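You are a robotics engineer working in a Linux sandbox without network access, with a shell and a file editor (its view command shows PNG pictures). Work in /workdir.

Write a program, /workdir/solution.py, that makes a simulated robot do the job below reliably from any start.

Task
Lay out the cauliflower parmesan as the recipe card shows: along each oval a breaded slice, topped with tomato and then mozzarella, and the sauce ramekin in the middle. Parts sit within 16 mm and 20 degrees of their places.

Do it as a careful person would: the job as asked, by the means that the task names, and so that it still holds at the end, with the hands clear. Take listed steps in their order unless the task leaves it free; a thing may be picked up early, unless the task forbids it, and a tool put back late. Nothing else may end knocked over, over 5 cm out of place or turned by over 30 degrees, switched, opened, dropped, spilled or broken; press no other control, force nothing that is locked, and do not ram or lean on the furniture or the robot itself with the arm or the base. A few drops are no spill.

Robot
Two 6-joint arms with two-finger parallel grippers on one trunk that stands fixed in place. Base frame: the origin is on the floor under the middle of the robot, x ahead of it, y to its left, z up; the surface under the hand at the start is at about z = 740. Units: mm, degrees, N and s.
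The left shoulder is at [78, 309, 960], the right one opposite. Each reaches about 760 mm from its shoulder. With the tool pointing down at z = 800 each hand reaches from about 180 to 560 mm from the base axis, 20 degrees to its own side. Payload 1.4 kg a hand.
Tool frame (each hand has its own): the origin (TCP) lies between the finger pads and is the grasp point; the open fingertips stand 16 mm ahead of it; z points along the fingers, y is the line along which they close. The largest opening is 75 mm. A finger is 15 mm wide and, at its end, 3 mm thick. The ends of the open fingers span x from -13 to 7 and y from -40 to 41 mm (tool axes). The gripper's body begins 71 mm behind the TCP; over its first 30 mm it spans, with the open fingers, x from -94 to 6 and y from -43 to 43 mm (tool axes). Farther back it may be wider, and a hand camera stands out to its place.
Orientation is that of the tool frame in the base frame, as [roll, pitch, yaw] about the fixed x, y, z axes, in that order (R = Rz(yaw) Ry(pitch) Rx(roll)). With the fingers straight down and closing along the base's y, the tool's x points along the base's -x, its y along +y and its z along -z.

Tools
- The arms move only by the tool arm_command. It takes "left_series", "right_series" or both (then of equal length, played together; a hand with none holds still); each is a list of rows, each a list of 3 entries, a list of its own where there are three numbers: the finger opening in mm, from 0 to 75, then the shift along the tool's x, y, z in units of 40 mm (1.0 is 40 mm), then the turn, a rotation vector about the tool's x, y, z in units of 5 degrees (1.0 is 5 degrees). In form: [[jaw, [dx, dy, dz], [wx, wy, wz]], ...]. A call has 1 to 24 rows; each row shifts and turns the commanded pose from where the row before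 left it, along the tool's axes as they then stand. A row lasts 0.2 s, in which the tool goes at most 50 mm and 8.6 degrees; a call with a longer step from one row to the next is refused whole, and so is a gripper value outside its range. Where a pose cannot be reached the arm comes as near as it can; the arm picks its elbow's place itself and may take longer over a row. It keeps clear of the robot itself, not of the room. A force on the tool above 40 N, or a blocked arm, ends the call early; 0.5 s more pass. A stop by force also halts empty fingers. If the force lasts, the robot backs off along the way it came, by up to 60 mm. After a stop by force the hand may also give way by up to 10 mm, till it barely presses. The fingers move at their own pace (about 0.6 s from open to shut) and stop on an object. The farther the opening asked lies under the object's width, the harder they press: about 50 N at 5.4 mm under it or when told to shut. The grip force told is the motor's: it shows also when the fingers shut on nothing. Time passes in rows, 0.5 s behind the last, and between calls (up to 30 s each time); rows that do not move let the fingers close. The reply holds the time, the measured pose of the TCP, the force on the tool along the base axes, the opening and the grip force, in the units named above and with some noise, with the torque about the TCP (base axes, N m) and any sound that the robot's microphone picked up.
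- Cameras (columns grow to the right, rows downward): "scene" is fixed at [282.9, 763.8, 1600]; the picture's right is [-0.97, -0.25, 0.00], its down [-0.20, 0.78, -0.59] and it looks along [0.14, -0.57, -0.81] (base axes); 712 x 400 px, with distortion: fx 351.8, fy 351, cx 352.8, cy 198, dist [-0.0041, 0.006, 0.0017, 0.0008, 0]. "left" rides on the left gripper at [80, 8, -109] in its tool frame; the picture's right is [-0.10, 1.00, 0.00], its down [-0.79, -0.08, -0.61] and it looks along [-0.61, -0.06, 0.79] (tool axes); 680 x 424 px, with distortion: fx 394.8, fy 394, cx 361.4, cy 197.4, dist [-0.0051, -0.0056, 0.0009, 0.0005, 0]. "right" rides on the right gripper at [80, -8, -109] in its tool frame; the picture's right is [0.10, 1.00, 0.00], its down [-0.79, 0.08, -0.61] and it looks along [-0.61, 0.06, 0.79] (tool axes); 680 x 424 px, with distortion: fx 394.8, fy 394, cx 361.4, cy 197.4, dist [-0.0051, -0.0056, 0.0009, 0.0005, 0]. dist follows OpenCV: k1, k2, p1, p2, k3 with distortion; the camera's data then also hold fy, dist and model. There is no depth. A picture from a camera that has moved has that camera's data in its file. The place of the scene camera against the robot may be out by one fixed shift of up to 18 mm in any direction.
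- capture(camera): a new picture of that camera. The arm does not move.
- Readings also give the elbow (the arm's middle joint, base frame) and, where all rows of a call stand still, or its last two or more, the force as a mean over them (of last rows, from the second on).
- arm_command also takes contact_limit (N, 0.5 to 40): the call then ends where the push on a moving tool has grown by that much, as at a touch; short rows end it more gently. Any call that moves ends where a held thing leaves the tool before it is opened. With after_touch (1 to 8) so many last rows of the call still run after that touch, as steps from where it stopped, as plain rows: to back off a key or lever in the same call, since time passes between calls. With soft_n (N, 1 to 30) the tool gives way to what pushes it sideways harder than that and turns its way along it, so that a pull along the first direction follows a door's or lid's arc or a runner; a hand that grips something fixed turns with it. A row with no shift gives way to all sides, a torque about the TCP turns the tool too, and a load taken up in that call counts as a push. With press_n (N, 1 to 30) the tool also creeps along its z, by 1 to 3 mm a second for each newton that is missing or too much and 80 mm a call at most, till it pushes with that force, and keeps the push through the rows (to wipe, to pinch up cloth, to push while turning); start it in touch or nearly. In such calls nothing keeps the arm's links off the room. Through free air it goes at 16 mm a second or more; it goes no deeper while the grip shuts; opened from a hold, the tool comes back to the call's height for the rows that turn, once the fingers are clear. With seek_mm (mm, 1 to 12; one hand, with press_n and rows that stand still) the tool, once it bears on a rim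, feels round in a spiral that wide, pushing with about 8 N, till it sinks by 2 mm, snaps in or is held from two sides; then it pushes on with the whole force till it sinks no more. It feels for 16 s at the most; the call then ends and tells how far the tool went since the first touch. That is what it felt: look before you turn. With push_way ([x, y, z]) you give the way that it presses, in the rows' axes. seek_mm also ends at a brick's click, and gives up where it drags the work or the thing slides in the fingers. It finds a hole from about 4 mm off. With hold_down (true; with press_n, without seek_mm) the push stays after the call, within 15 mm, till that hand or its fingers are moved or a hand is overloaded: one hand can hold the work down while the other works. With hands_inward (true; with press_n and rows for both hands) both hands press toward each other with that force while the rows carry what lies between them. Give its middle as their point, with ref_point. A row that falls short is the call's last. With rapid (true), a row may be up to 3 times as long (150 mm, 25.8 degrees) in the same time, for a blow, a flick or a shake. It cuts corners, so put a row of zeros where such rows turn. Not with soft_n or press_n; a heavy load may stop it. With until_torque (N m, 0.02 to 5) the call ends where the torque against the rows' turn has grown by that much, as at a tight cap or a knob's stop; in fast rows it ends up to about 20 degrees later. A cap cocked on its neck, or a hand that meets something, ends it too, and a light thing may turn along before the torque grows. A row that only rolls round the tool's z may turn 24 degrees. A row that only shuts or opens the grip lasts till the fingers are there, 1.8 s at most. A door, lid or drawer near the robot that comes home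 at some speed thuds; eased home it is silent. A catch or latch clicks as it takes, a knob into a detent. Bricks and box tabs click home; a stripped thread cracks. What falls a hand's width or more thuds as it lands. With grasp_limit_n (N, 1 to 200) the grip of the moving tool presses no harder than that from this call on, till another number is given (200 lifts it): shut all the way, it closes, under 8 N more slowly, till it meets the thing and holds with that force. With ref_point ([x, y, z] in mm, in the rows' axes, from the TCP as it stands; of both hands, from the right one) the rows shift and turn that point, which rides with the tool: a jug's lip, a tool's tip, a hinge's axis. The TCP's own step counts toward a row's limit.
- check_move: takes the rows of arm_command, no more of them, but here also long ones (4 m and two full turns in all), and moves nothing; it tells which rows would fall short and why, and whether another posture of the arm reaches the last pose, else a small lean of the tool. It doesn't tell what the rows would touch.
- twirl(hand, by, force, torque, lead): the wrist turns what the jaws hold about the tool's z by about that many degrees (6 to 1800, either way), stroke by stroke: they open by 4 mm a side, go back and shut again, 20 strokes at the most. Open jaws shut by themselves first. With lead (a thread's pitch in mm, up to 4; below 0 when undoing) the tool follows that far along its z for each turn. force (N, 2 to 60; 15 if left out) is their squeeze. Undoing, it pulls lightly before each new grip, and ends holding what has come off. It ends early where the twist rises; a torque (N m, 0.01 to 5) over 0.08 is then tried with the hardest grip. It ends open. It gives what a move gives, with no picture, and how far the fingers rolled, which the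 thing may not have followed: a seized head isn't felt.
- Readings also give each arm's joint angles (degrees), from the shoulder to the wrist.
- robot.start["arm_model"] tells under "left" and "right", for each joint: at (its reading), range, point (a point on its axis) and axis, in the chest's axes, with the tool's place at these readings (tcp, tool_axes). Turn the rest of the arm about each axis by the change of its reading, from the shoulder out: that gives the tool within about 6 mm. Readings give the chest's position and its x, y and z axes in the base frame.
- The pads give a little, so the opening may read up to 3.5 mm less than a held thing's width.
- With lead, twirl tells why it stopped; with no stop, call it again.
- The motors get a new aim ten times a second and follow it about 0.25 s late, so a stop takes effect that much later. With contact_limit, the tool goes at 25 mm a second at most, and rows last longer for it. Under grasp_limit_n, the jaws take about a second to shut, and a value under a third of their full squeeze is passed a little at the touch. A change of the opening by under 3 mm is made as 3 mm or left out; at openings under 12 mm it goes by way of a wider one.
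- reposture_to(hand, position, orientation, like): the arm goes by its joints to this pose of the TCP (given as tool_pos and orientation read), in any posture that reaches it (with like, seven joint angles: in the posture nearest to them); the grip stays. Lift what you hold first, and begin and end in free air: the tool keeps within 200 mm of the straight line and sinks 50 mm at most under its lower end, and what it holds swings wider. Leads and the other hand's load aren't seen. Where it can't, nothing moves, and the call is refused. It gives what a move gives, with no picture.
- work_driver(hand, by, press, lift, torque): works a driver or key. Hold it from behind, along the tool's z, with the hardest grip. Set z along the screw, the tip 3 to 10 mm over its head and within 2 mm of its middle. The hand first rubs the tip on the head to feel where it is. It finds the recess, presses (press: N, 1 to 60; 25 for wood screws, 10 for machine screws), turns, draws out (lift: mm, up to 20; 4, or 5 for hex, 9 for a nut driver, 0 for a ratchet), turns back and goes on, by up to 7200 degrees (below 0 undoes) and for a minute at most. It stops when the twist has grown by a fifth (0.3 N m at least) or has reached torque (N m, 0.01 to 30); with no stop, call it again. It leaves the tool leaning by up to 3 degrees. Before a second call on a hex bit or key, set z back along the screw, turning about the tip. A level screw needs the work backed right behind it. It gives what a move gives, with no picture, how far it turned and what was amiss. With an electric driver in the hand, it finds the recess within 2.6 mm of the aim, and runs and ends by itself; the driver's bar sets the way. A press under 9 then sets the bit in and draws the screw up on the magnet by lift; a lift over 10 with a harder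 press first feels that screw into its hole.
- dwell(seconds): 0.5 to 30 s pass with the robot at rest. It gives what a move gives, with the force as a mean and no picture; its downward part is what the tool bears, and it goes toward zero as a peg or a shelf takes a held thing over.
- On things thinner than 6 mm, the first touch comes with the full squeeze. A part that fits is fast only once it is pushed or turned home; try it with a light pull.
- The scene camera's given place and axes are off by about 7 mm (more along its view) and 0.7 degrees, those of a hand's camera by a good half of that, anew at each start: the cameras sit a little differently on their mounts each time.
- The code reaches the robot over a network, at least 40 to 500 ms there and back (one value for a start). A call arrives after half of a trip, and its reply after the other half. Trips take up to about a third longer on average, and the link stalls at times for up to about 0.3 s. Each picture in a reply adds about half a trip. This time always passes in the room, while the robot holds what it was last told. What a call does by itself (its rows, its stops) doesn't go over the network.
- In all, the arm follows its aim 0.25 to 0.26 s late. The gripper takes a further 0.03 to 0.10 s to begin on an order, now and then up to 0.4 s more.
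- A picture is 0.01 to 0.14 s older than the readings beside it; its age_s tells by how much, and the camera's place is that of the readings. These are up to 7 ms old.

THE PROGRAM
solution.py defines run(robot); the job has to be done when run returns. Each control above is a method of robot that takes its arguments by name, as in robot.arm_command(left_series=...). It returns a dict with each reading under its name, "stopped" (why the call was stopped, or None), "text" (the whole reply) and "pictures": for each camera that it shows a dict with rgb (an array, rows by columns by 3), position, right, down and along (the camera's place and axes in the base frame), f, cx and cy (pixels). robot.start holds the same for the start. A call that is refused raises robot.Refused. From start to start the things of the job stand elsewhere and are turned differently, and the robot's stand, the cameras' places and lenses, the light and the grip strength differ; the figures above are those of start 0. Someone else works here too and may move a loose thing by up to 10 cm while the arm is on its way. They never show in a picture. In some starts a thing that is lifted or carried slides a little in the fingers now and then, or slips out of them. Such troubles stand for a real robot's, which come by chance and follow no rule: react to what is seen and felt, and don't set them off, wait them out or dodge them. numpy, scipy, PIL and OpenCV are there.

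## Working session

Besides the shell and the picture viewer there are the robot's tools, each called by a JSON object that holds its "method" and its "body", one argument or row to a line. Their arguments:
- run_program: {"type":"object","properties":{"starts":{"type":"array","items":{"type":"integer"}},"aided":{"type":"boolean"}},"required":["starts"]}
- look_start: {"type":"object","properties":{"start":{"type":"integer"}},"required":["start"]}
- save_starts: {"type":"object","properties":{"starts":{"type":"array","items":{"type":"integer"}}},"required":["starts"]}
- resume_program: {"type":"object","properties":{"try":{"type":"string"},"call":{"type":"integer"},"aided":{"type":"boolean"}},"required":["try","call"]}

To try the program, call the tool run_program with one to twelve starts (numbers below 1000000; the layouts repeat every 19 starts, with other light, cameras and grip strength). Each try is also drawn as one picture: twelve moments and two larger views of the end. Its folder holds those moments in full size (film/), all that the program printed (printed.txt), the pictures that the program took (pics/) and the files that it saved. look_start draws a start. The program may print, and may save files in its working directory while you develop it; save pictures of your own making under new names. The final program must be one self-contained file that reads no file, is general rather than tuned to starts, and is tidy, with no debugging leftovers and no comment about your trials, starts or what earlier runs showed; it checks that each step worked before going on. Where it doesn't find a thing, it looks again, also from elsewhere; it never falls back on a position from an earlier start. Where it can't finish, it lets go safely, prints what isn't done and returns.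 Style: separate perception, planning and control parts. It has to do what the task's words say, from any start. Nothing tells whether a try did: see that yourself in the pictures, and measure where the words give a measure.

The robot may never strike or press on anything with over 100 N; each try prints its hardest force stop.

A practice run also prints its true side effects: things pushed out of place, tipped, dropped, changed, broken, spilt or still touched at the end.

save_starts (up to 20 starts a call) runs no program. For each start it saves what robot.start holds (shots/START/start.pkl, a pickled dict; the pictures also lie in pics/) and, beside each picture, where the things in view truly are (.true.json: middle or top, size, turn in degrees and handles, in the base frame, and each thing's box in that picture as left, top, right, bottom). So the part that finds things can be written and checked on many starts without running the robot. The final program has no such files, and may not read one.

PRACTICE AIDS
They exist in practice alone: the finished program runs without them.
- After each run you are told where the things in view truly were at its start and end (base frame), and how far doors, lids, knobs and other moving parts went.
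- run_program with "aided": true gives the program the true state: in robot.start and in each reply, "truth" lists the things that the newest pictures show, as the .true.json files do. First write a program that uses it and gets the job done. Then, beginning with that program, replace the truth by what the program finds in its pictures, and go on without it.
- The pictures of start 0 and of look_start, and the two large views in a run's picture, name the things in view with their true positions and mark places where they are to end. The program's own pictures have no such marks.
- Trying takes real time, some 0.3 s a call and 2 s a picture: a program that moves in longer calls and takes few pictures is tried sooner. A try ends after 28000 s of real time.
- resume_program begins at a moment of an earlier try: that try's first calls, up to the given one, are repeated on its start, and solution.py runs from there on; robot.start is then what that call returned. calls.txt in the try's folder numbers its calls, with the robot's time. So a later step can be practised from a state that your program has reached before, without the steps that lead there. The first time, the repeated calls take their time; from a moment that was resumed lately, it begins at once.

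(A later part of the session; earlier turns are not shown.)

View /workdir/tmp/a.png

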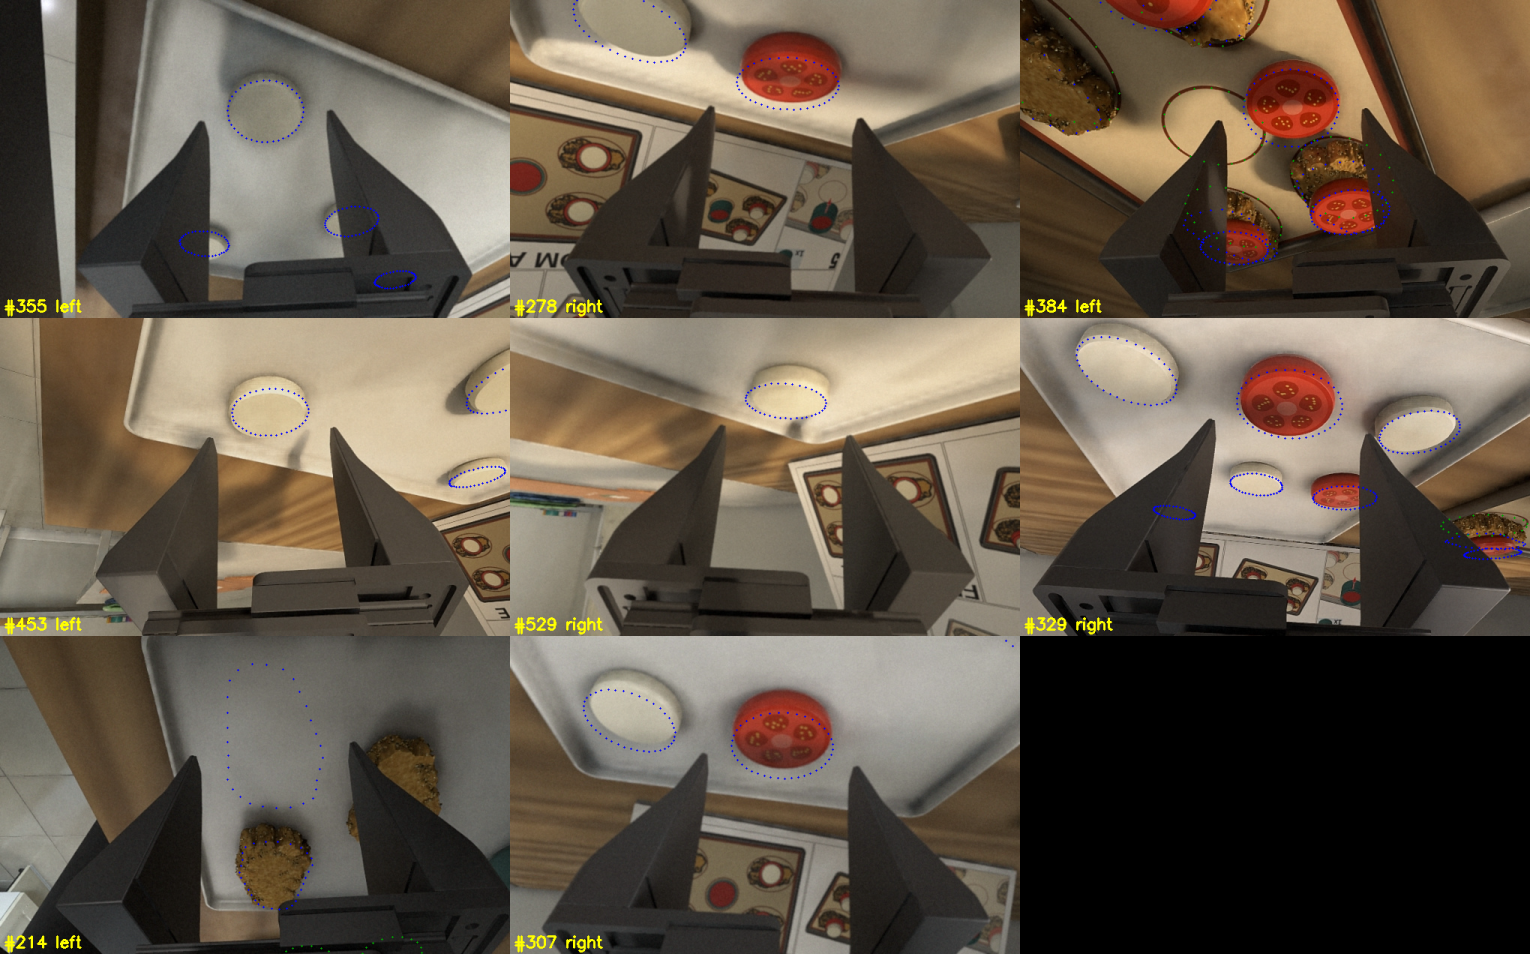

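```bash
cd /workdir && wc -l src/*.py && cat src/p0_head.py src/p1_things.py src/p2_kin.py src/p3_view.py
```

```text
  108 src/dev.py
   32 src/p0_head.py
  170 src/p1_things.py
  205 src/p2_kin.py
  140 src/p3_view.py
  209 src/p4_sheet.py
  140 src/p5_parts.py
  264 src/p6_plan.py
  208 src/p7_control.py
  342 src/p8_job.py
 1818 total
"""Lay out the cauliflower parmesan as the recipe card shows.

The card's order is kept: four breaded slices, four tomato slices, four mozzarella
slices, then the ramekin. The arms' readings are some degrees off, so each arm first
calibrates itself on the pattern that is printed on the baking sheet. Every part is
looked at just before it is gripped, and again after it is let go; its place is looked
at just before it is set down. After any surprise the table is surveyed anew.

Sections: the things, kinematics, perception, planning, control, the job.
Units: mm, degrees, N, in the robot's base frame.
"""
import itertools
from dataclasses import dataclass, replace

import cv2
import numpy as np
from scipy.ndimage import map_coordinates
from scipy.optimize import least_squares, linear_sum_assignment
from scipy.spatial.transform import Rotation


class Surprise(Exception):
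    """Something is not as it was thought to be; `where` is the place to look at."""

    def __init__(self, message, where=None):
        super().__init__(message)
        self.where = where


class Failure(Exception):
    """The job cannot go on."""


# ======================================================================================
# The things
# ======================================================================================

TABLE_Z = 740.0
FLOOR_Z = 744.0     # inside the trays and the sheet
RIM_Z, RIM_WIDTH = 754.0, 9.0
SHEET_SIZE, TRAY_SIZE = (304.0, 224.0), (330.0, 240.0)
OVAL_CENTRES = np.array([(88.0, 50.0), (88.0, -50.0), (-88.0, 50.0), (-88.0, -50.0)])
OVAL_AXES, CIRCLE_RADIUS = (49.05, 35.1), 31.1


def circle(radius, count=40):
    angles = np.arange(count) * 2 * np.pi / count
    return radius * np.column_stack([np.cos(angles), np.sin(angles)])


def grid(half_x, half_y, step):
    """Offsets on a centred grid."""
    xs, ys = (np.arange(-(half // step), half // step + 0.5) * step for half in (half_x, half_y))
    return np.array(np.meshgrid(xs, ys)).reshape(2, -1).T


@dataclass(eq=False)
class Pan:
    """The baking sheet or a tray."""
    size: tuple
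    xy: np.ndarray
    yaw: float

    def place(self, local):
        return self.xy + turned(local, self.yaw)

    def local(self, xy):
        return turned(xy - self.xy, -self.yaw)

    def depth(self, xy):
        """How far points lie inside the outer edge."""
        return (np.array(self.size) / 2 - np.abs(self.local(xy))).min(-1)

    def area(self, step):
        return self.place(grid(self.size[0] / 2, self.size[1] / 2, step))


@dataclass(frozen=True, eq=False)
class Kind:
    """A kind of thing: an upright prism, how it is told from its surroundings, and how it is gripped."""
    name: str
    count: int
    outline: np.ndarray         # counter-clockwise, about its middle
    height: float
    channel: tuple              # mix of log red, green and blue in which it is brighter than its ground
    contrast: float             # a clear edge in that channel
    shows_side: bool = True     # its side wall looks like its top
    round: bool = True
    width: float = 0.0          # between the fingers
    grip_force: float = 4.0     # food keeps a dent from 7 N on
    squash: float = 0.0         # how far it may be squeezed, if it is soft
    tip_height: float = 1.5     # of the fingertips over its foot
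    heft: float = 1.0           # its weight against that of a slice


# A slice of cauliflower narrows toward its stem, at -x.
SLICE_OUTLINE = np.array([
    (43.5, -1), (43.5, 7.5), (41.5, 15.5), (37.5, 21.5), (31, 23.5), (24, 24), (16.5, 25.5), (9, 27), (1.5, 26),
    (-6, 23.5), (-14, 21), (-21.5, 19), (-29, 16), (-35, 13.5), (-40, 9), (-42.5, 2), (-43.5, -4.5),
    (-41.5, -11), (-37, -15.5), (-29.5, -18), (-21.5, -19.5), (-13.5, -21), (-5.5, -22.5), (2.5, -23.5),
    (10.5, -25), (18.5, -27), (26, -25.5), (32, -22), (38, -17), (41.5, -9.5)])

SLICE = Kind("breaded slice", 4, SLICE_OUTLINE, 18, (0.6, 0.4, -1), 0.25, round=False, width=55, tip_height=3)
RAW_SLICE = replace(SLICE, name="unbreaded slice", count=1)
TOMATO = Kind("tomato slice", 4, circle(26), 11, (1, -1, 0), 0.3, width=52, grip_force=2.5, squash=7.5, heft=0.4)
MOZZARELLA = Kind("mozzarella slice", 4, circle(20.3), 11, (0, 0.7, 0.3), 0.08, shows_side=False,
                  width=41, grip_force=3, heft=0.3)
RAMEKIN = Kind("sauce ramekin", 1, circle(28), 36, (-1.3, 1, 0), 0.15, width=56, grip_force=14, tip_height=13, heft=2)
LAYERS = (SLICE, TOMATO, MOZZARELLA)
RECIPE = LAYERS + (RAMEKIN,)


@dataclass(eq=False)
class Thing:
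    """A thing where it lies, or the place where one belongs."""
    kind: Kind
    xy: np.ndarray
    yaw: float = 0.0
    z: float = FLOOR_Z      # of its foot
    score: float = 1.0      # how clearly it was seen
    redness: float = 0.0
    tries: int = 0          # how often it has been set on its place
    doubts: int = 0         # how often it was not seen from between the fingers

    @property
    def top(self):
        return self.z + self.kind.height

    @property
    def outline(self):
        return self.xy + turned(self.kind.outline, self.yaw)

    @property
    def body(self):
        return np.vstack([at_height(self.outline[::3], z) for z in (self.z, self.top)])

    def distance(self, other):
        return float(np.linalg.norm(self.xy - other.xy))

    def lies_at(self, other):
        self.xy, self.yaw, self.z = other.xy, other.yaw, other.z

    def gap(self, xy):
        """About how far points lie outside its outline, seen from above."""
        local = turned(xy - self.xy, -self.yaw)
        length, breadth = self.kind.outline.max(0)
        beyond = np.maximum(np.abs(local[..., 0]) - 1.2 * (length - breadth), 0)
        return np.hypot(beyond, local[..., 1]) - breadth - 1


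class World:
    """What is known of the table."""

    def __init__(self):
        self.sheet, self.trays, self.things = None, [], []

    @property
    def pans(self):
        return self.trays + ([self.sheet] if self.sheet else [])

    def of_kind(self, *kinds):
        return [thing for thing in self.things if thing.kind in kinds]

    def ground(self, xy):
        return np.where(np.max([pan.depth(xy) for pan in self.pans], 0) > 0, FLOOR_Z, TABLE_Z)

    def above(self, thing):
        return [other for other in self.things if other.z > thing.z + 5 and thing.gap(other.outline).min() < -3]

    def under(self, place):
        """The thing that a place lies on, if any."""
        return next((other for other in self.things
                     if abs(other.top - place.z) < 3 and other.gap(place.xy) < 0), None)

    def pan_under(self, xy):
        return next((pan for pan in self.pans if pan.depth(xy) > 0), None)

    def things_after(self, pan, moved):
        """Copies of the things as they lie when a pan takes another pose and its load goes along."""
        return [replace(thing, xy=moved.place(pan.local(thing.xy)), yaw=thing.yaw + moved.yaw - pan.yaw)
                if pan.depth(thing.xy) > 0 else thing for thing in self.things]

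    def move(self, pan, moved):
        for thing, after in zip(self.things, self.things_after(pan, moved)):
            thing.lies_at(after)
        pan.xy, pan.yaw = moved.xy, moved.yaw

    def clearance(self, points, level, ignore):
        """How far points are from the rims and things that stand higher than `level`."""
        xy, z = points[..., :2], points[..., 2]
        solids = [(np.abs(pan.depth(xy) - RIM_WIDTH / 2) - RIM_WIDTH / 2, RIM_Z) for pan in self.pans]
        solids += [(thing.gap(xy), thing.top) for thing in self.things if thing is not ignore]
        return np.min([np.where(top > level + 1, np.maximum(gap, z - top), np.inf) for gap, top in solids], 0)

    def leeway(self, points):
        """How far points are from the robot's trunk, and from the card that leans back behind the pans."""
        ys = np.arange(-900.0, 901.0, 20.0)
        known = np.vstack([pan.area(8.0) for pan in self.pans] + [np.zeros((1, 2))])
        far_edge = np.where(np.abs(known[:, 1] - ys[:, None]) < 40, known[:, 0], 0).max(1)
        limit = np.interp(points[..., 1], ys, np.maximum(far_edge + 5, 430)) + 0.35 * (points[..., 2] - TABLE_Z)
        return np.minimum(limit - points[..., 0], points[..., 0] - 130)


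# ======================================================================================
# Kinematics
# ======================================================================================
# Joint angles are kept in one convention for both arms: base turn, shoulder, elbow,
# wrist pitch, wrist swing, roll. All functions here work on stacks of poses.

SIDES = {"left": 1, "right": -1}
POINTING_DOWN = np.diag([-1.0, 1.0, -1.0])
SHOULDER_OUT, UPPER_ARM, FOREARM, WRIST_DROP = 20.0, 264.0, (245.0, 60.0), 74.0
WRIST_TO_TCP = np.array([44.0, 0.0, 166.3])
JOINT_LOW = np.array([-100.0, -80.0, 20.0, -86.0, -86.0, -116.0])
JOINT_HIGH = np.array([100.0, 116.0, 173.0, 86.0, 86.0, 116.0])


def turn(axis, degrees):
    """Rotation matrices about base axis 0, 1 or 2."""
    angle = np.radians(degrees)
    i, j = (axis + 1) % 3, (axis + 2) % 3
    matrix = np.zeros(np.shape(angle) + (3, 3))
    matrix[..., axis, axis] = 1
    matrix[..., i, i] = matrix[..., j, j] = np.cos(angle)
    matrix[..., j, i] = np.sin(angle)
    matrix[..., i, j] = -np.sin(angle)
    return matrix


def from_vector(degrees):
    return Rotation.from_rotvec(np.radians(degrees)).as_matrix()


def to_vector(matrix):
    return np.degrees(Rotation.from_matrix(matrix).as_rotvec())


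def transposed(matrix):
    return np.swapaxes(matrix, -1, -2)


def apply(matrix, vector):
    return np.einsum("...ij,...j->...i", matrix, vector)


def wrap(degrees, period=360.0):
    return (degrees + period / 2) % period - period / 2


def heading(degrees):
    """Level unit vectors."""
    return turn(2, degrees)[..., :2, 0]


def turned(xy, degrees):
    return xy @ turn(2, degrees)[:2, :2].T


def at_height(xy, z):
    xy = np.asarray(xy, float)
    return np.concatenate([xy, np.broadcast_to(z, xy.shape[:-1])[..., None]], -1)


def bearing(xy):
    return np.degrees(np.arctan2(xy[..., 1], xy[..., 0]))


def hand_axes(yaw, lean):
    """Tool axes with a level closing line and the fingers leaning toward the heading `yaw`."""
    return turn(2, yaw) @ turn(1, -np.asarray(lean, float)) @ POINTING_DOWN


def hand_pose(point, yaw, lean):
    """A pose of the hand is x, y and z of the TCP, yaw and lean."""
    return np.stack(np.broadcast_arrays(*np.moveaxis(point, -1, 0), yaw, lean), -1)


def frame(pose):
    return pose[..., :3], hand_axes(pose[..., 3], pose[..., 4])


def nearest_pose(point, axes):
    yaw = bearing(axes[:2, 1]) - 90
    return hand_pose(point, yaw, np.degrees(np.arctan2(axes[:2, 2] @ heading(yaw), -axes[2, 2])))


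def at_least(pose, z):
    return np.maximum(pose, [-np.inf, -np.inf, z, -np.inf, -np.inf])


def carried(points, pose):
    """Where points of the tool frame are at these poses."""
    point, axes = frame(pose)
    return point[..., None, :] + points @ transposed(axes)


def from_hand(points, pose):
    """Where points lie in the tool frame at these poses."""
    point, axes = frame(pose)
    return (points - point[..., None, :]) @ axes


def arm_base(side):
    return np.array([60.0, 300.0 * side, 960.0])


def forward(joints, side):
    q = np.moveaxis(joints, -1, 0)
    axes = turn(2, q[0])
    point = arm_base(side) + axes @ [SHOULDER_OUT, 0, 0]
    for angle, link in ((q[1], [0, 0, UPPER_ARM]), (q[2] - 90, [FOREARM[0], 0, FOREARM[1]]),
                        (q[3] - 90, [0, 0, -WRIST_DROP])):
        axes = axes @ turn(1, angle)
        point = point + axes @ link
    axes = axes @ turn(0, q[4]) @ turn(2, q[5]) @ POINTING_DOWN
    return point + axes @ WRIST_TO_TCP, axes


def inverse(point, axes, side):
    """Joint angles of a tool pose; where it is too far, those of the stretched arm."""
    wrist = point - axes @ WRIST_TO_TCP - arm_base(side)
    base = bearing(wrist)
    rest = turn(2, -base) @ axes @ POINTING_DOWN
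    pitch = np.arctan2(rest[..., 0, 2], rest[..., 2, 2])
    out = np.hypot(wrist[..., 0], wrist[..., 1]) - SHOULDER_OUT + WRIST_DROP * np.sin(pitch)
    up = wrist[..., 2] + WRIST_DROP * np.cos(pitch)
    forearm = np.hypot(*FOREARM)
    cosine = (out ** 2 + up ** 2 - UPPER_ARM ** 2 - forearm ** 2) / (2 * UPPER_ARM * forearm)
    bend = np.arccos(np.clip(cosine, -1, 1))
    shoulder = np.arctan2(out, up) - np.arctan2(forearm * np.sin(bend), UPPER_ARM + forearm * np.cos(bend))
    elbow = bend + np.arctan2(FOREARM[1], FOREARM[0])
    others = [shoulder, elbow, pitch + np.pi - shoulder - elbow,
              np.arcsin(np.clip(-rest[..., 1, 2], -1, 1)), np.arctan2(rest[..., 1, 0], rest[..., 1, 1])]
    return np.stack([base] + [np.degrees(angle) for angle in others], -1)


def joint_room(joints):
    """Degrees left to the nearest joint limit; below zero where out of reach."""
    return np.minimum(joints - JOINT_LOW, JOINT_HIGH - joints).min(-1)


def levers(joints):
    """How strongly a weight in the hand bears on shoulder, elbow, wrist pitch and wrist swing."""
    q = np.moveaxis(np.radians(joints), -1, 0)
    forearm = np.sin(q[1] + q[2] - 0.24)
    return np.stack([np.sin(q[1]) + 0.6 * forearm, forearm, 0.6 * np.sin(q[1] + q[2] + q[3]), -0.4 * np.sin(q[4])], -1)


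def read_pose(reply, hand):
    axes = Rotation.from_euler("xyz", reply[hand + "_orientation"], degrees=True).as_matrix()
    return np.array(reply[hand + "_tool_pos"], float), axes


def read_camera(picture):
    axes = np.column_stack([picture["right"], picture["down"], picture["along"]])
    return np.array(picture["position"], float), Rotation.from_matrix(axes).as_matrix()


class ArmModel:
    """Where the tool and its camera truly are, given the motors' angles.

    The errors are six joint offsets, the shift and turn of the camera on its mount,
    and how much four joints yield to the weight of the hand.
    """

    USUAL = np.array([0.0] * 12 + [0.3, 0.2, 1.0, 0.6])
    SPREAD = np.array([1, 1.2, 1.2, 2, 2, 2.5, 4, 4, 4, 0.35, 0.35, 0.35, 0.4, 0.4, 0.5, 0.5])
    BACKLASH = np.array([0.16, 0.06, 0.0, 0.08, 0.13, 0.1])

    def __init__(self, hand, start):
        self.hand, self.side = hand, SIDES[hand]
        self.errors = self.USUAL.copy()
        tool, tool_axes = read_pose(start, hand)
        camera, camera_axes = read_camera(start["pictures"][hand])
        self.given_mount = tool_axes.T @ (camera - tool), tool_axes.T @ camera_axes

    def mount(self, errors=None):
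        """The camera's place and axes in the tool frame."""
        errors = self.errors if errors is None else errors
        return self.given_mount[0] + errors[6:9], from_vector(errors[9:12]) @ self.given_mount[1]

    def joints_at(self, picture):
        camera, camera_axes = read_camera(picture)
        axes = camera_axes @ self.given_mount[1].T
        return inverse(camera - axes @ self.given_mount[0], axes, self.side)

    @staticmethod
    def _deviation(joints, errors):
        deviation = np.zeros_like(joints) + errors[:6]
        deviation[..., 1:5] += levers(joints) * errors[12:]
        return deviation

    def tool(self, joints, drive=0.0, errors=None):
        """`drive` is the way, from -1 to 1, in which each joint has last been turned."""
        errors = self.errors if errors is None else errors
        return forward(joints + self._deviation(joints, errors) - self.BACKLASH * drive, self.side)

    def camera(self, joints, drive=0.0, errors=None):
        point, axes = self.tool(joints, drive, errors)
        shift, mount_axes = self.mount(errors)
        return point + axes @ shift, axes @ mount_axes

    def joints_for(self, point, axes):
        """The motors' angles that truly bring the tool to this pose."""
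        true = inverse(point, axes, self.side)
        return true - self._deviation(true - self.errors[:6], self.errors)


# ======================================================================================
# Perception: pictures
# ======================================================================================

# The edge that a finger shows to its camera, as (x, outward from the opening, z) in the tool frame.
FINGER_EDGE = np.array([(6.5, 16.9, -35), (6.5, 8.1, -15), (6.5, 5.4, -3), (5.7, 2.85, 16),
                        (5.7, 0.2, 16), (-5.5, 0, 16), (-23, 0.1, -5), (-38, 1.5, -20)])
FINGER_ROOT = np.array([(-60, 2, -40), (-20, 2, -75), (6.5, 27, -75), (6.5, 25, -50)])
PALM = np.array([(8, -62, -62), (8, 62, -62), (8, 62, -100), (8, -62, -100)])


def on_finger(points, opening, sign):
    return points * [1, sign, 1] + [0, sign * opening / 2, 0]


def sample(image, pixels):
    """Bilinear look-up at any array of (column, row); NaN outside the picture."""
    return map_coordinates(image, [pixels[..., 1], pixels[..., 0]], order=1, cval=np.nan)


class Lens:
    def __init__(self, picture):
        self.focal = np.array([picture["f"], picture.get("fy", picture["f"])])
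        self.middle = np.array([picture["cx"], picture["cy"]])
        self.distortion = np.array(picture.get("dist", np.zeros(5)))
        self.shape = np.shape(picture["rgb"])[:2]

    def project(self, points, position, axes):
        local = (points - position) @ axes
        depth = np.maximum(local[..., 2], 1.0)
        x, y = local[..., 0] / depth, local[..., 1] / depth
        k1, k2, p1, p2, k3 = self.distortion
        r2 = np.minimum(x * x + y * y, 2.0)
        gain = 1 + r2 * (k1 + r2 * (k2 + r2 * k3))
        xy = np.clip(x * y, -1, 1)
        bent = np.stack([x * gain + 2 * p1 * xy + p2 * (r2 + 2 * np.minimum(x * x, 2)),
                         y * gain + 2 * p2 * xy + p1 * (r2 + 2 * np.minimum(y * y, 2))], -1)
        return bent * self.focal + self.middle

    def normals(self, points, tangents, position, axes):
        """Pixels of the points of a curve, and the curve's unit normals in the picture."""
        pixels = self.project(points, position, axes)
        along = self.project(points + 0.2 * tangents, position, axes) - pixels
        along /= np.linalg.norm(along, axis=-1, keepdims=True) + 1e-9
        return pixels, np.stack([-along[..., 1], along[..., 0]], -1)

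    def hidden(self, mount, opening, load):
        """1 at the pixels that the gripper and its load (points in the tool frame) cover, else 0."""
        mask = np.zeros(self.shape, np.uint8)
        finger = np.vstack([FINGER_EDGE, FINGER_ROOT])
        for shape in (on_finger(finger, opening, 1), on_finger(finger, opening, -1), PALM, load):
            if shape is not None:
                corners = np.round(np.clip(self.project(shape, *mount), -3000, 3000)).astype(np.int32)
                cv2.fillPoly(mask, [cv2.convexHull(corners) if shape is load else corners], 1)
        return cv2.dilate(mask, np.ones((9, 9), np.uint8)).astype(np.float32)


def plainness(offsets):
    """From 0 to 1: how well a camera shows what lies at these offsets from it; near and steep is best."""
    distance = np.linalg.norm(offsets, axis=-1)
    return np.clip((-offsets[..., 2] / distance - 0.3) / 0.5, 0, 1) * np.clip((720 - distance) / 500, 0, 1) ** 0.5


class View:
    """A hand camera's picture, with the arm's state. What the gripper hides is NaN in all channels."""

    def __init__(self, picture, model, drive, opening, load=None):
        self.model, self.drive, self.opening, self.load = model, drive, opening, load
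        self.lens = Lens(picture)
        self.joints = model.joints_at(picture)
        self.rgb = np.asarray(picture["rgb"])
        self.logs = np.log(cv2.GaussianBlur(self.rgb.astype(np.float32), (0, 0), 0.9) + 8)
        self.refresh()

    def refresh(self):
        """Take over the newest calibration."""
        self.position, self.axes = self.model.camera(self.joints, self.drive)
        self.hidden = self.lens.hidden(self.model.mount(), self.opening, self.load)
        self.channels = {}

    def project(self, points):
        return self.lens.project(points, self.position, self.axes)

    def channel(self, weights):
        """A mix of the logarithms of red, green and blue; a step in it is the same in sun and shade."""
        if weights not in self.channels:
            self.channels[weights] = np.where(self.hidden > 0, np.nan, self.logs @ np.float32(weights))
        return self.channels[weights]

    def shows(self, points):
        """How plainly it shows these points; 0 where it doesn't."""
        return (sample(self.hidden, self.project(points)) < 0.5) * plainness(points - self.position)

    def behind(self, points, things):
        """Which points are covered by any of the things."""
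        covered = np.zeros(len(points), bool)
        for thing in things:
            for z in np.linspace(thing.z, thing.top, 3):
                share = (z - points[:, 2:]) / (self.position[2] - points[:, 2:])
                crossing = points + share * (self.position - points)
                covered |= (share[:, 0] >= 0) & (thing.gap(crossing[:, :2]) < 1)
        return covered


def locate_fingers(views):
    """Where the TCP lies in the camera's frame, from the fingers' edges in views of a bright ground."""
    view = views[-1]
    bright = np.mean([v.rgb.max(2) / np.percentile(v.rgb.max(2), 90) for v in views], 0)
    bright = np.log(cv2.GaussianBlur(bright, (0, 0), 0.8) + 0.12)
    position, axes = view.model.given_mount
    points, tangents = [], []
    for sign in (1, -1):
        corners = on_finger(FINGER_EDGE, view.opening, sign)
        for start, end, count in zip(corners, corners[1:], (6, 6, 8, 4, 4, 8, 4)):
            points += [start + (end - start) * (k + 1) / (count + 1) for k in range(count)]
            tangents += [sign * (end - start) / np.linalg.norm(end - start)] * count
    points, tangents = np.array(points), np.array(tangents)

    _, outward = view.lens.normals(points, tangents, position, axes)
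    shifts = np.array(list(itertools.product(range(-12, 13), range(-12, 13), range(-12, 13, 2)))) @ axes.T
    pixels = view.lens.project(points - shifts[:, None], position, axes)
    contrast = sample(bright, pixels + 2.5 * outward) - sample(bright, pixels - 2.5 * outward)
    shift = shifts[np.tanh(contrast / 0.6).mean(1).argmax()]

    for reach in (5, 3, 3):
        pixels, outward = view.lens.normals(points, tangents, position + shift, axes)
        steps = np.arange(-reach - 1, reach + 1.01, 0.25)
        profile = np.exp(sample(bright, pixels[:, None] + steps[:, None] * outward[:, None]))
        slope = profile[:, 8:] - profile[:, :-8]
        weight = np.clip(slope - 0.6 * slope.max(1, keepdims=True), 0, None) + 1e-9
        edges = pixels + (weight @ steps[4:-4] / weight.sum(1))[:, None] * outward

        def misfit(trial):
            return ((view.lens.project(points, position + trial, axes) - edges) * outward).sum(1)

        fit = least_squares(misfit, shift, loss="cauchy", f_scale=0.7)
        shift = fit.x
    return -axes.T @ (position + shift) if np.mean(np.abs(fit.fun) < 1) > 0.7 else None
```

```bash
cd /workdir && cat src/p6_plan.py src/p7_control.py
```

```text
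# ======================================================================================
# Planning
# ======================================================================================

TRAVEL_Z = 820.0        # of the TCP: the fingertips pass over a finished stack
LEANS = np.arange(0.0, 51.0, 5.0)
PAD = np.array([-0.5, 0.0, 10.5])       # the middle of where the fingers press, in the tool frame
ALLOWED_SHIFT, ALLOWED_TURN = 16.0, 20.0
RELAY_COST = 4.0

# A finger's corners as (x, thickness, z) in the tool frame.
FINGER_CORNERS = np.array([(6.5, 3, 16), (-5.5, 3, 16), (-13, 4.5, 6), (6.5, 6, -5), (-23, 6, -5), (6.5, 10, -20),
                           (-38, 10, -20), (6.5, 17, -35), (-60, 17, -35), (6.5, 25, -50), (-94, 10, -45)])


def opening_for(kind):
    return min(kind.width + 19.0, 75.0)


def hand_shape(opening):
    """Points on the fingers, the gripper's body and the camera, in the tool frame."""
    fingers = [on_finger(FINGER_CORNERS, opening, sign) for sign in (1, -1)]
    body = list(itertools.product((-94, 6), (-43, 43), (-71,)))
    camera = list(itertools.product((66, 96), (-22, 0, 22), (-124, -96)))
    return np.vstack(fingers + [body, camera])


def travel_height(kind=None):
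    return TRAVEL_Z + (kind.tip_height if kind else 0.0)


def gently(steps):
    """Shares of a way, from 0 to 1, that begin and end slowly and grow by 1 / `steps` at the most."""
    return (1 - np.cos(np.linspace(0, np.pi, int(1.5 * steps) + 3))) / 2


def sweep(start, goal, side, step):
    """Poses from one to another; the wrist goes straight."""
    ends = np.array([start, goal])
    wrists = ends[:, :3] - frame(ends)[1] @ WRIST_TO_TCP
    rolls = wrap(ends[:, 3] - bearing(wrists - arm_base(side)))
    shares = gently(max(np.linalg.norm(wrists[1] - wrists[0]) / step, abs(rolls[1] - rolls[0]) / 6,
                        abs(goal[4] - start[4]) / 4))
    wrist = wrists[0] + shares[:, None] * (wrists[1] - wrists[0])
    yaw = rolls[0] + shares * (rolls[1] - rolls[0]) + bearing(wrist - arm_base(side))
    lean = start[4] + shares * (goal[4] - start[4])
    return hand_pose(wrist + hand_axes(yaw, lean) @ WRIST_TO_TCP, yaw, lean)


def parking_pose(side):
    return np.array([260.0, 470.0 * side, 950.0, 40.0 * side, 0.0])


def viewpoint(world, arm, xy, z, worth, heights, tried=(), like=None):
    """The pose from which the arm's camera best shows the points, each weighed by its worth.

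    It differs from the poses `tried` and resembles the pose `like`. A hand that holds
    something keeps its lean.
    """
    count, side = 6000, arm.model.side
    draw = np.random.default_rng(len(tried))
    points = at_height(xy, z)
    aim = points[draw.choice(len(points), count, p=worth / worth.sum())]
    yaw = bearing(aim - arm_base(side)) + draw.uniform(-110, 110, count)
    lean = np.full(count, arm.pose[4]) if arm.held else draw.uniform(-5, 35, count)
    axes, mount = hand_axes(yaw, lean), arm.model.mount()
    pixel = draw.uniform((-0.5, -0.35, 1), (0.5, 0.05, 1), (count, 3))
    ray, to_camera = apply(axes, pixel @ mount[1].T), axes @ mount[0]
    height = draw.uniform(*heights, count) + to_camera[:, 2] - z
    poses = hand_pose(aim + ray * (height / ray[:, 2])[:, None] - to_camera, yaw, lean)

    poses = poses[joint_room(inverse(*frame(poses), side)) > 8]
    hand = carried(hand_shape(75.0), poses)
    apart = np.min([np.linalg.norm(hand[..., :2] - part[:2], axis=-1)
                    for part in (arm_base(-side), parking_pose(-side))], (0, 2))
    poses = poses[(world.leeway(hand).min(1) > 0) & (apart > 200)]
    if not len(poses):
        return None
    pixels = arm.lens.project(from_hand(points, poses), *mount)
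    in_sight = sample(arm.lens.hidden(mount, arm.opening, arm.load), pixels) < 0.5
    in_sight &= (np.abs(pixels / arm.lens.shape[::-1] - 0.5) < 0.47).all(-1)
    merit = (in_sight * plainness(points - carried(mount[0][None], poses))) @ worth / worth.sum()
    if merit.max() == 0:
        return None
    merit /= merit.max()

    def unlikeness(pose):
        offset = poses - pose
        offset[:, 3] = wrap(offset[:, 3])
        return np.linalg.norm(offset / [300, 300, 300, 70, 35], axis=1)

    if len(tried):
        merit *= 0.4 + np.minimum(np.min([unlikeness(pose) for pose in tried], 0), 1)
    if like is not None:
        merit -= 0.12 * unlikeness(like)
    return poses[merit.argmax()]


@dataclass
class Transfer:
    """One hand takes a part at the pose `pick` and sets it on `place` at the pose `put`."""
    hand: str
    part: Thing
    place: Thing
    pick: np.ndarray
    put: np.ndarray
    cost: float


class Grips:
    """How well a hand can hold a part at each of several places.

    `costs` and `poses` are indexed by place, by the way round that a slice lies in
    the hand, and by lean. A part stays level as long as the last two don't change.
    """

    def __init__(self, world, hand, part, places):
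        kind, side = part.kind, SIDES[hand]
        self.hand, self.places = hand, places
        foot = np.array([at_height(place.xy, place.z) for place in places])[:, None, None, None]
        turns = np.arange(0.0, 360.0, 10.0)[None] if kind.round else np.array([[0.0], [180.0]])
        yaw = np.array([place.yaw for place in places])[:, None, None, None] + turns[..., None]
        yaw, lean = np.broadcast_arrays(yaw, LEANS)
        axes = hand_axes(yaw, lean)
        to_tips = (axes @ FINGER_CORNERS[0] * [0, 0, 1]) + (axes @ PAD * [1, 1, 0])
        poses = hand_pose(foot + [0, 0, kind.tip_height] - to_tips, yaw, lean)

        room = np.min([joint_room(inverse(pose[..., :3], axes, side))
                       for pose in (poses, at_least(poses, travel_height(kind)))], 0)
        fits = room > 3
        hand_points = carried(hand_shape(opening_for(kind)), poses[fits])
        level = np.broadcast_to(foot[..., 2], fits.shape)[fits][:, None]
        clearance = world.clearance(hand_points, level, part).min(-1, initial=np.inf)
        leeway = world.leeway(hand_points).min(-1, initial=np.inf)
        roll = wrap(yaw - bearing(foot - arm_base(side)))[fits]
        costs = np.full(fits.shape, np.inf)
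        costs[fits] = ((np.maximum(14 - room[fits], 0) / 7) ** 2 + (np.maximum(9 - clearance, 0) / 3) ** 2
                       + np.maximum(-leeway, 0) / 10 + ((lean[fits] - 5) / 28) ** 2 + (roll / 180) ** 2)
        costs[fits] += np.where(clearance < -2, np.inf, 0)
        best = costs.argmin(2)[:, :, None]
        self.costs = np.take_along_axis(costs, best, 2)[:, :, 0]
        self.poses = np.take_along_axis(poses, best[..., None], 2)[:, :, 0]

    def costs_from(self, index):
        """The cost of a transfer between one place and each of the others."""
        return (self.costs[index] + self.costs).min((1, 2))

    def transfer(self, goal):
        """From the first place, where the part lies, to another."""
        costs = self.costs[0] + self.costs[goal]
        best = np.unravel_index(costs.argmin(), costs.shape)
        return Transfer(self.hand, self.places[0], self.places[goal],
                        self.poses[0][best], self.poses[goal][best], costs[best])


def direct_transfer(world, part, place, hands=SIDES):
    return min((Grips(world, hand, part, [part, place]).transfer(1) for hand in hands), key=lambda way: way.cost)


def spare_places(world, part, keep_off):
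    """Free places on the pans where a part can be set down for a while."""
    xy = np.vstack([pan.area(14.0 if part.kind.round else 22.0) for pan in world.pans])
    places = []
    for yaw in [0.0] if part.kind.round else np.arange(0.0, 360.0, 15.0):
        outlines = xy[:, None] + turned(part.kind.outline[::2], yaw)
        free = world.clearance(at_height(outlines, FLOOR_Z), FLOOR_Z, part).min(1) > 9
        free &= (world.ground(outlines) == FLOOR_Z).all(1)
        for place in keep_off:
            free &= place.gap(outlines).min(1) > 14
        places += [Thing(part.kind, point, yaw) for point in xy[free]]
    return places


def route(world, part, place):
    """The first transfer on the best way to a place: straight there, or by a spare place."""
    direct = direct_transfer(world, part, place)
    if direct.cost < RELAY_COST:
        return direct
    spares = spare_places(world, part, [])
    grips = [Grips(world, hand, part, [part, place] + spares) for hand in SIDES]
    onward = np.min([own.costs_from(1) for own in grips], 0)
    costs = np.array([own.costs_from(0) + onward for own in grips])[:, 2:] + RELAY_COST
    if costs.min(initial=np.inf) >= direct.cost:
        return direct
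    hand, index = np.unravel_index(costs.argmin(), costs.shape)
    return replace(grips[hand].transfer(index + 2), cost=costs.min())


def put_aside(world, thing, place):
    """A transfer that takes a thing out of the way of a place."""
    spares = spare_places(world, thing, [place, thing])
    grips = [Grips(world, hand, thing, [thing] + spares) for hand in SIDES]
    costs = np.array([own.costs_from(0) + [thing.distance(other) / 100 for other in own.places] for own in grips])
    costs[:, 0] = np.inf
    hand, index = np.unravel_index(costs.argmin(), costs.shape)
    return replace(grips[hand].transfer(index), cost=costs.min())


def places_for(world, kind):
    """Where the card shows the parts of a kind; all slices point the same way."""
    sheet = world.sheet
    if kind is RAMEKIN:
        return [Thing(kind, sheet.xy)]
    z = FLOOR_Z + sum(layer.height for layer in LAYERS[:LAYERS.index(kind)])
    return [Thing(kind, xy, sheet.yaw, z) for xy in sheet.place(OVAL_CENTRES)]


def misplacement(part, place):
    """How far a part is off a place, as a share of what the task allows."""
    spin = 0.0 if part.kind.round else abs(wrap(part.yaw - place.yaw, 180))
    return max(part.distance(place) / ALLOWED_SHIFT, spin / ALLOWED_TURN, abs(part.z - place.z) / 5)


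def sits(world, part, place):
    """Whether it may stay. A part that is easily corrected is held to a closer measure."""
    return misplacement(part, place) < (0.85 if world.above(part) or part.tries > 2 else 0.5)


def open_work(world, kind):
    """The parts of a kind that are not on a place, and the places that have no part."""
    parts, places = world.of_kind(kind), places_for(world, kind)
    return ([part for part in parts if not any(sits(world, part, place) for place in places)],
            [place for place in places if not any(sits(world, part, place) for part in parts)])


def transfer_toward(world, part, place):
    """The next transfer that brings a part nearer to its place, or frees the one or the other."""
    in_the_way = world.above(part) + [thing for thing in world.things if thing is not part
                                      and thing.top > place.z + 5 and thing.gap(place.outline).min() < 0]
    if in_the_way:
        thing = max(in_the_way, key=lambda thing: thing.top)
        while world.above(thing):
            thing = world.above(thing)[0]
        return put_aside(world, thing, place)
    other_way_round = replace(place, yaw=place.yaw + 180)
    if part.distance(place) < 30 and abs(wrap(part.yaw - other_way_round.yaw)) < 45 and part.tries:
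        place, other_way_round = other_way_round, place
    transfer = route(world, part, place)
    if transfer.cost > 4 * RELAY_COST and not part.kind.round:
        transfer = min(transfer, route(world, part, other_way_round), key=lambda way: way.cost)
    return transfer


def next_transfer(world):
    """What to do next, in the card's order; None when all is in place."""
    for kind in RECIPE:
        parts, places = open_work(world, kind)
        if not places:
            continue
        if not parts:
            raise Surprise(f"a {kind.name} is missing")
        costs = np.array([np.min([Grips(world, hand, part, [part] + places).costs_from(0)[1:] for hand in SIDES], 0)
                          for part in parts])
        distances = np.array([[part.distance(place) for place in places] for part in parts])
        costs = np.minimum(costs, 2 * RELAY_COST) + (distances / 400) ** 2 - 20 * (distances < 40)
        costs -= 10 * (world.sheet.depth(np.array([part.xy for part in parts])) > 0)[:, None]
        for row, column in sorted(zip(*linear_sum_assignment(costs)), key=lambda pair: costs[pair]):
            transfer = transfer_toward(world, parts[row], places[column])
            if np.isfinite(transfer.cost):
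                return transfer
        raise Failure(f"no hand can bring a {kind.name} to its place")
    return None


# ======================================================================================
# Control
# ======================================================================================

class Arm:
    """Moves one hand to true poses.

    Friction holds a joint until its command leads it by a degree or two, so each command
    is led by that much in the way the joint is to turn. The leads are refined on the go.
    """

    # One row for turning backward, one for forward. The last two tables count for each unit of lever.
    LEADS = np.array([[-0.42, -0.6, -1.15, -1.3, -1.0, -0.72], [0.42, 0.5, 1.15, 1.1, 1.0, 0.95]])
    LEADS_BY_REACH = np.array([[0, -1.4, 0, 0, 0, 0], [0, 0.65, 0, 0, 0, 0]])
    LEADS_BY_LOAD = np.array([[0, -0.42, -0.1, 0, 0, 0], [0, -0.1, -0.2, 0, 0, 0]])
    STILL = [[0, 0, 0], [0, 0, 0]]

    def __init__(self, robot, hand):
        self.robot, self.hand = robot, hand
        self.model, self.lens = ArmModel(hand, robot.start), Lens(robot.start["pictures"][hand])
        self.learnt, self.jaw = np.zeros((2, 6)), 75.0
        self.held, self.load = None, None
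        self._read(robot.start)
        self._set_command(self.joints)

    def _read(self, reply):
        self.angles = reply[self.hand + "_joint angles"]
        base, shoulder, _, elbow, pitch, swing, roll = self.angles
        side = self.model.side
        self.joints = np.array([-side * base, shoulder, elbow, pitch, side * (swing - 90), side * roll])
        self.opening, self.squeeze = reply[self.hand + "_grip_width"], reply[self.hand + "_finger_force"]

    def _set_command(self, joints):
        """Rows only tell steps, whose sum drifts and is lost at a stop; this tells the command itself."""
        point, axes = forward(joints, self.model.side)
        self.command, self.rows_played = joints.copy(), 0
        try:
            self._read(self.robot.reposture_to(
                hand=self.hand, position=point.tolist(), like=list(self.angles),
                orientation=Rotation.from_matrix(axes).as_euler("xyz", degrees=True).tolist()))
        except self.robot.Refused as refusal:
            print(f"The {self.hand} arm goes on from where it stands: {refusal}")

    def _feel(self):
        """The grip force at rest, as the median of three readings."""
        readings = [self.squeeze]
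        for _ in range(2):
            self._read(self.robot.dwell(seconds=0.5))
            readings.append(self.squeeze)
        self.squeeze = float(np.median(readings))
        return self.squeeze

    def _leads(self, joints):
        heft = self.held.kind.heft if self.held else 0.0
        return self.LEADS + self.learnt + levers(joints)[0] * (self.LEADS_BY_REACH + heft * self.LEADS_BY_LOAD)

    def _led(self, command, goal, step):
        """The command that brings the joints to a goal by this step; a joint with no step keeps its command."""
        backward, onward = self._leads(goal)
        return np.where(step == 0, command, goal + np.where(step > 0, onward, backward))

    @property
    def drive(self):
        backward, onward = self._leads(self.joints)
        return np.clip(2 * (self.command - self.joints - backward) / (onward - backward) - 1, -1, 1)

    @property
    def pose(self):
        return nearest_pose(*self.model.tool(self.joints, self.drive))

    @property
    def holds(self):
        return self.held is not None and self.squeeze > 0.45 and self.opening > 0.6 * self.held.kind.width

    def _rows(self, start, goal):
        """The rows that take the command from one set of joint angles to another."""
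        (point, axes), (next_point, next_axes) = (forward(joints, self.model.side) for joints in (start, goal))
        shift, spin = axes.T @ (next_point - point), to_vector(axes.T @ next_axes)
        if np.linalg.norm(shift) > 48 or np.linalg.norm(spin) > 8.3:
            return self._rows(start, (start + goal) / 2) + self._rows((start + goal) / 2, goal)
        return [[self.jaw, (shift / 40).tolist(), (spin / 5).tolist()]]

    def _play(self, rows, command, **options):
        """Play rows that end at `command`; False if they were cut short and may be tried again."""
        rows, done = rows + [[self.jaw] + self.STILL] * 2, True
        self.command, self.rows_played = command, self.rows_played + len(rows)
        while rows and done:
            reply = self.robot.arm_command(**{self.hand + "_series": rows[:24]}, **options)
            self._read(reply)
            rows, stopped = rows[24:], reply["stopped"]
            done = not stopped and not any("out of reach" in key for key in reply)
        if not done:
            self._set_command(self.joints)
        if stopped and "left the tool" not in stopped:
            raise Surprise(f"the {self.hand} arm was stopped: {stopped}", self.pose[:2])
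        if self.held and not self.holds:
            self._feel()
            if not self.holds:
                raise Surprise(f"a {self.held.kind.name} slipped out", self.pose[:2])
        return done

    def _follow(self, goals, learn):
        """Pass through these joint angles and come to rest at the last."""
        rows, joints, command, run = [], self.joints, self.command, np.zeros(6)
        for goal in np.clip(goals, JOINT_LOW, JOINT_HIGH):
            step = np.where(np.abs(goal - joints) > 0.08, goal - joints, 0.0)
            led = self._led(command, goal, step)
            rows += self._rows(command, led)
            joints, command, run = joints + step, led, np.where(step * run < 0, 0, run) + step
        done = self._play(rows, command)
        if done and learn:
            miss = np.where(np.abs(run) > 1.5, np.clip(joints - self.joints, -0.5, 0.5), 0)
            self.learnt = np.clip(self.learnt + 0.25 * miss * [run < 0, run > 0], -0.6, 0.6)
        return done

    def go(self, pose, step=25.0):
        """Go to a pose in free air."""
        for _ in range(3):
            poses = sweep(self.pose, pose, self.model.side, step)
            goals = self.model.joints_for(*frame(poses))
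            goals += np.linspace(1, 0, len(goals))[:, None] * (self.joints - goals[0])
            if self._follow(goals[1:], learn=True):
                return
        raise Surprise(f"the {self.hand} hand cannot reach its goal", pose[:2])

    def shift(self, point, step):
        """Go straight to a point near by; the hand is not turned."""
        for _ in range(3):
            here, axes = self.model.tool(self.joints, self.drive)
            points = here + gently(np.linalg.norm(point - here) / step)[:, None] * (point - here)
            goals = self.model.joints_for(points, np.broadcast_to(axes, (len(points), 3, 3)))
            if self._follow(goals[1:] + self.joints - goals[0], learn=point[2] > here[2]):
                return

    def nudge(self, gap):
        """Close a small gap with base, shoulder and wrist pitch; the elbow is too jerky for that."""
        units, drive = np.eye(6)[[0, 1, 3]], self.drive
        slopes = self.model.tool(self.joints + units, drive)[0] - self.model.tool(self.joints, drive)[0]
        step = np.linalg.solve(slopes @ slopes.T + np.eye(3), slopes @ gap) @ units
        step[np.abs(step) < 0.08] = 0
        command = np.where(np.sign(step) * drive > 0.6, self.command + step,
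                           self._led(self.command, self.joints + step, step))
        command = np.clip(command, JOINT_LOW - 1.5, JOINT_HIGH + 1.5)
        self._play(self._rows(self.command, command), command)

    def rise(self):
        safe = travel_height(self.held and self.held.kind)
        if self.pose[2] < safe - 8:
            self.shift(at_least(self.pose, safe)[:3], 10.0)

    def travel(self, pose):
        """Go to a pose over the things."""
        self.rise()
        if self.rows_played > 120 and not self.held:
            self._set_command(self.command)
        self.go(pose, 20.0 if self.held else 30.0)

    def line_up(self, point):
        """Come down to a point in free air, closely on the plumb line."""
        if self.pose[2] > point[2] + 8:
            self.shift(point, 10.0)
        for _ in range(3):
            gap = point - self.pose[:3]
            if np.linalg.norm(gap[:2]) < 2.5:
                break
            self.nudge(gap * [1, 1, 0])

    def set_down(self, point):
        """Come down the last bit, where the hand may touch; returns the gap that is left."""
        self.shift(point, 4.0)
        for _ in range(2):
            gap = point - self.pose[:3]
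            if gap[2] < -8 or (gap[2] > -1.5 and np.linalg.norm(gap[:2]) < 3.5):
                break
            self.nudge(np.clip(gap, -4, [4, 4, 0]))
        return point - self.pose[:3]

    def open(self, opening):
        self.held, self.load = None, None
        if opening != self.jaw:
            self.jaw = opening
            self._play([], self.command) or self._play([], self.command)

    def grip(self, part):
        """A firm part is gripped by force. A soft one is gripped by width: the force limit acts too late for it."""
        kind = part.kind
        if kind.squash:
            for self.jaw in (kind.width - kind.squash + np.array([12.0, 8.0, 4.0, 0.0])).tolist():
                self._play([], self.command, grasp_limit_n=200)
                if self.opening < kind.width - 2 and self._feel() > kind.grip_force:
                    break
        else:
            self.jaw = 0.0
            self._play([[self.jaw] + self.STILL], self.command, grasp_limit_n=kind.grip_force)
        self.held = part
        middle = at_height(part.xy, part.z + kind.height / 2)
        self.load = from_hand(middle + 1.15 * (part.body - middle), self.pose)

    def view(self):
        picture = self.robot.capture(camera=self.hand)["pictures"][self.hand]
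        return View(picture, self.model, self.drive, self.opening, self.load)

    def park(self):
        pose = parking_pose(self.model.side)
        if np.linalg.norm(self.pose[:3] - pose[:3]) > 40:
            self.travel(pose)
```

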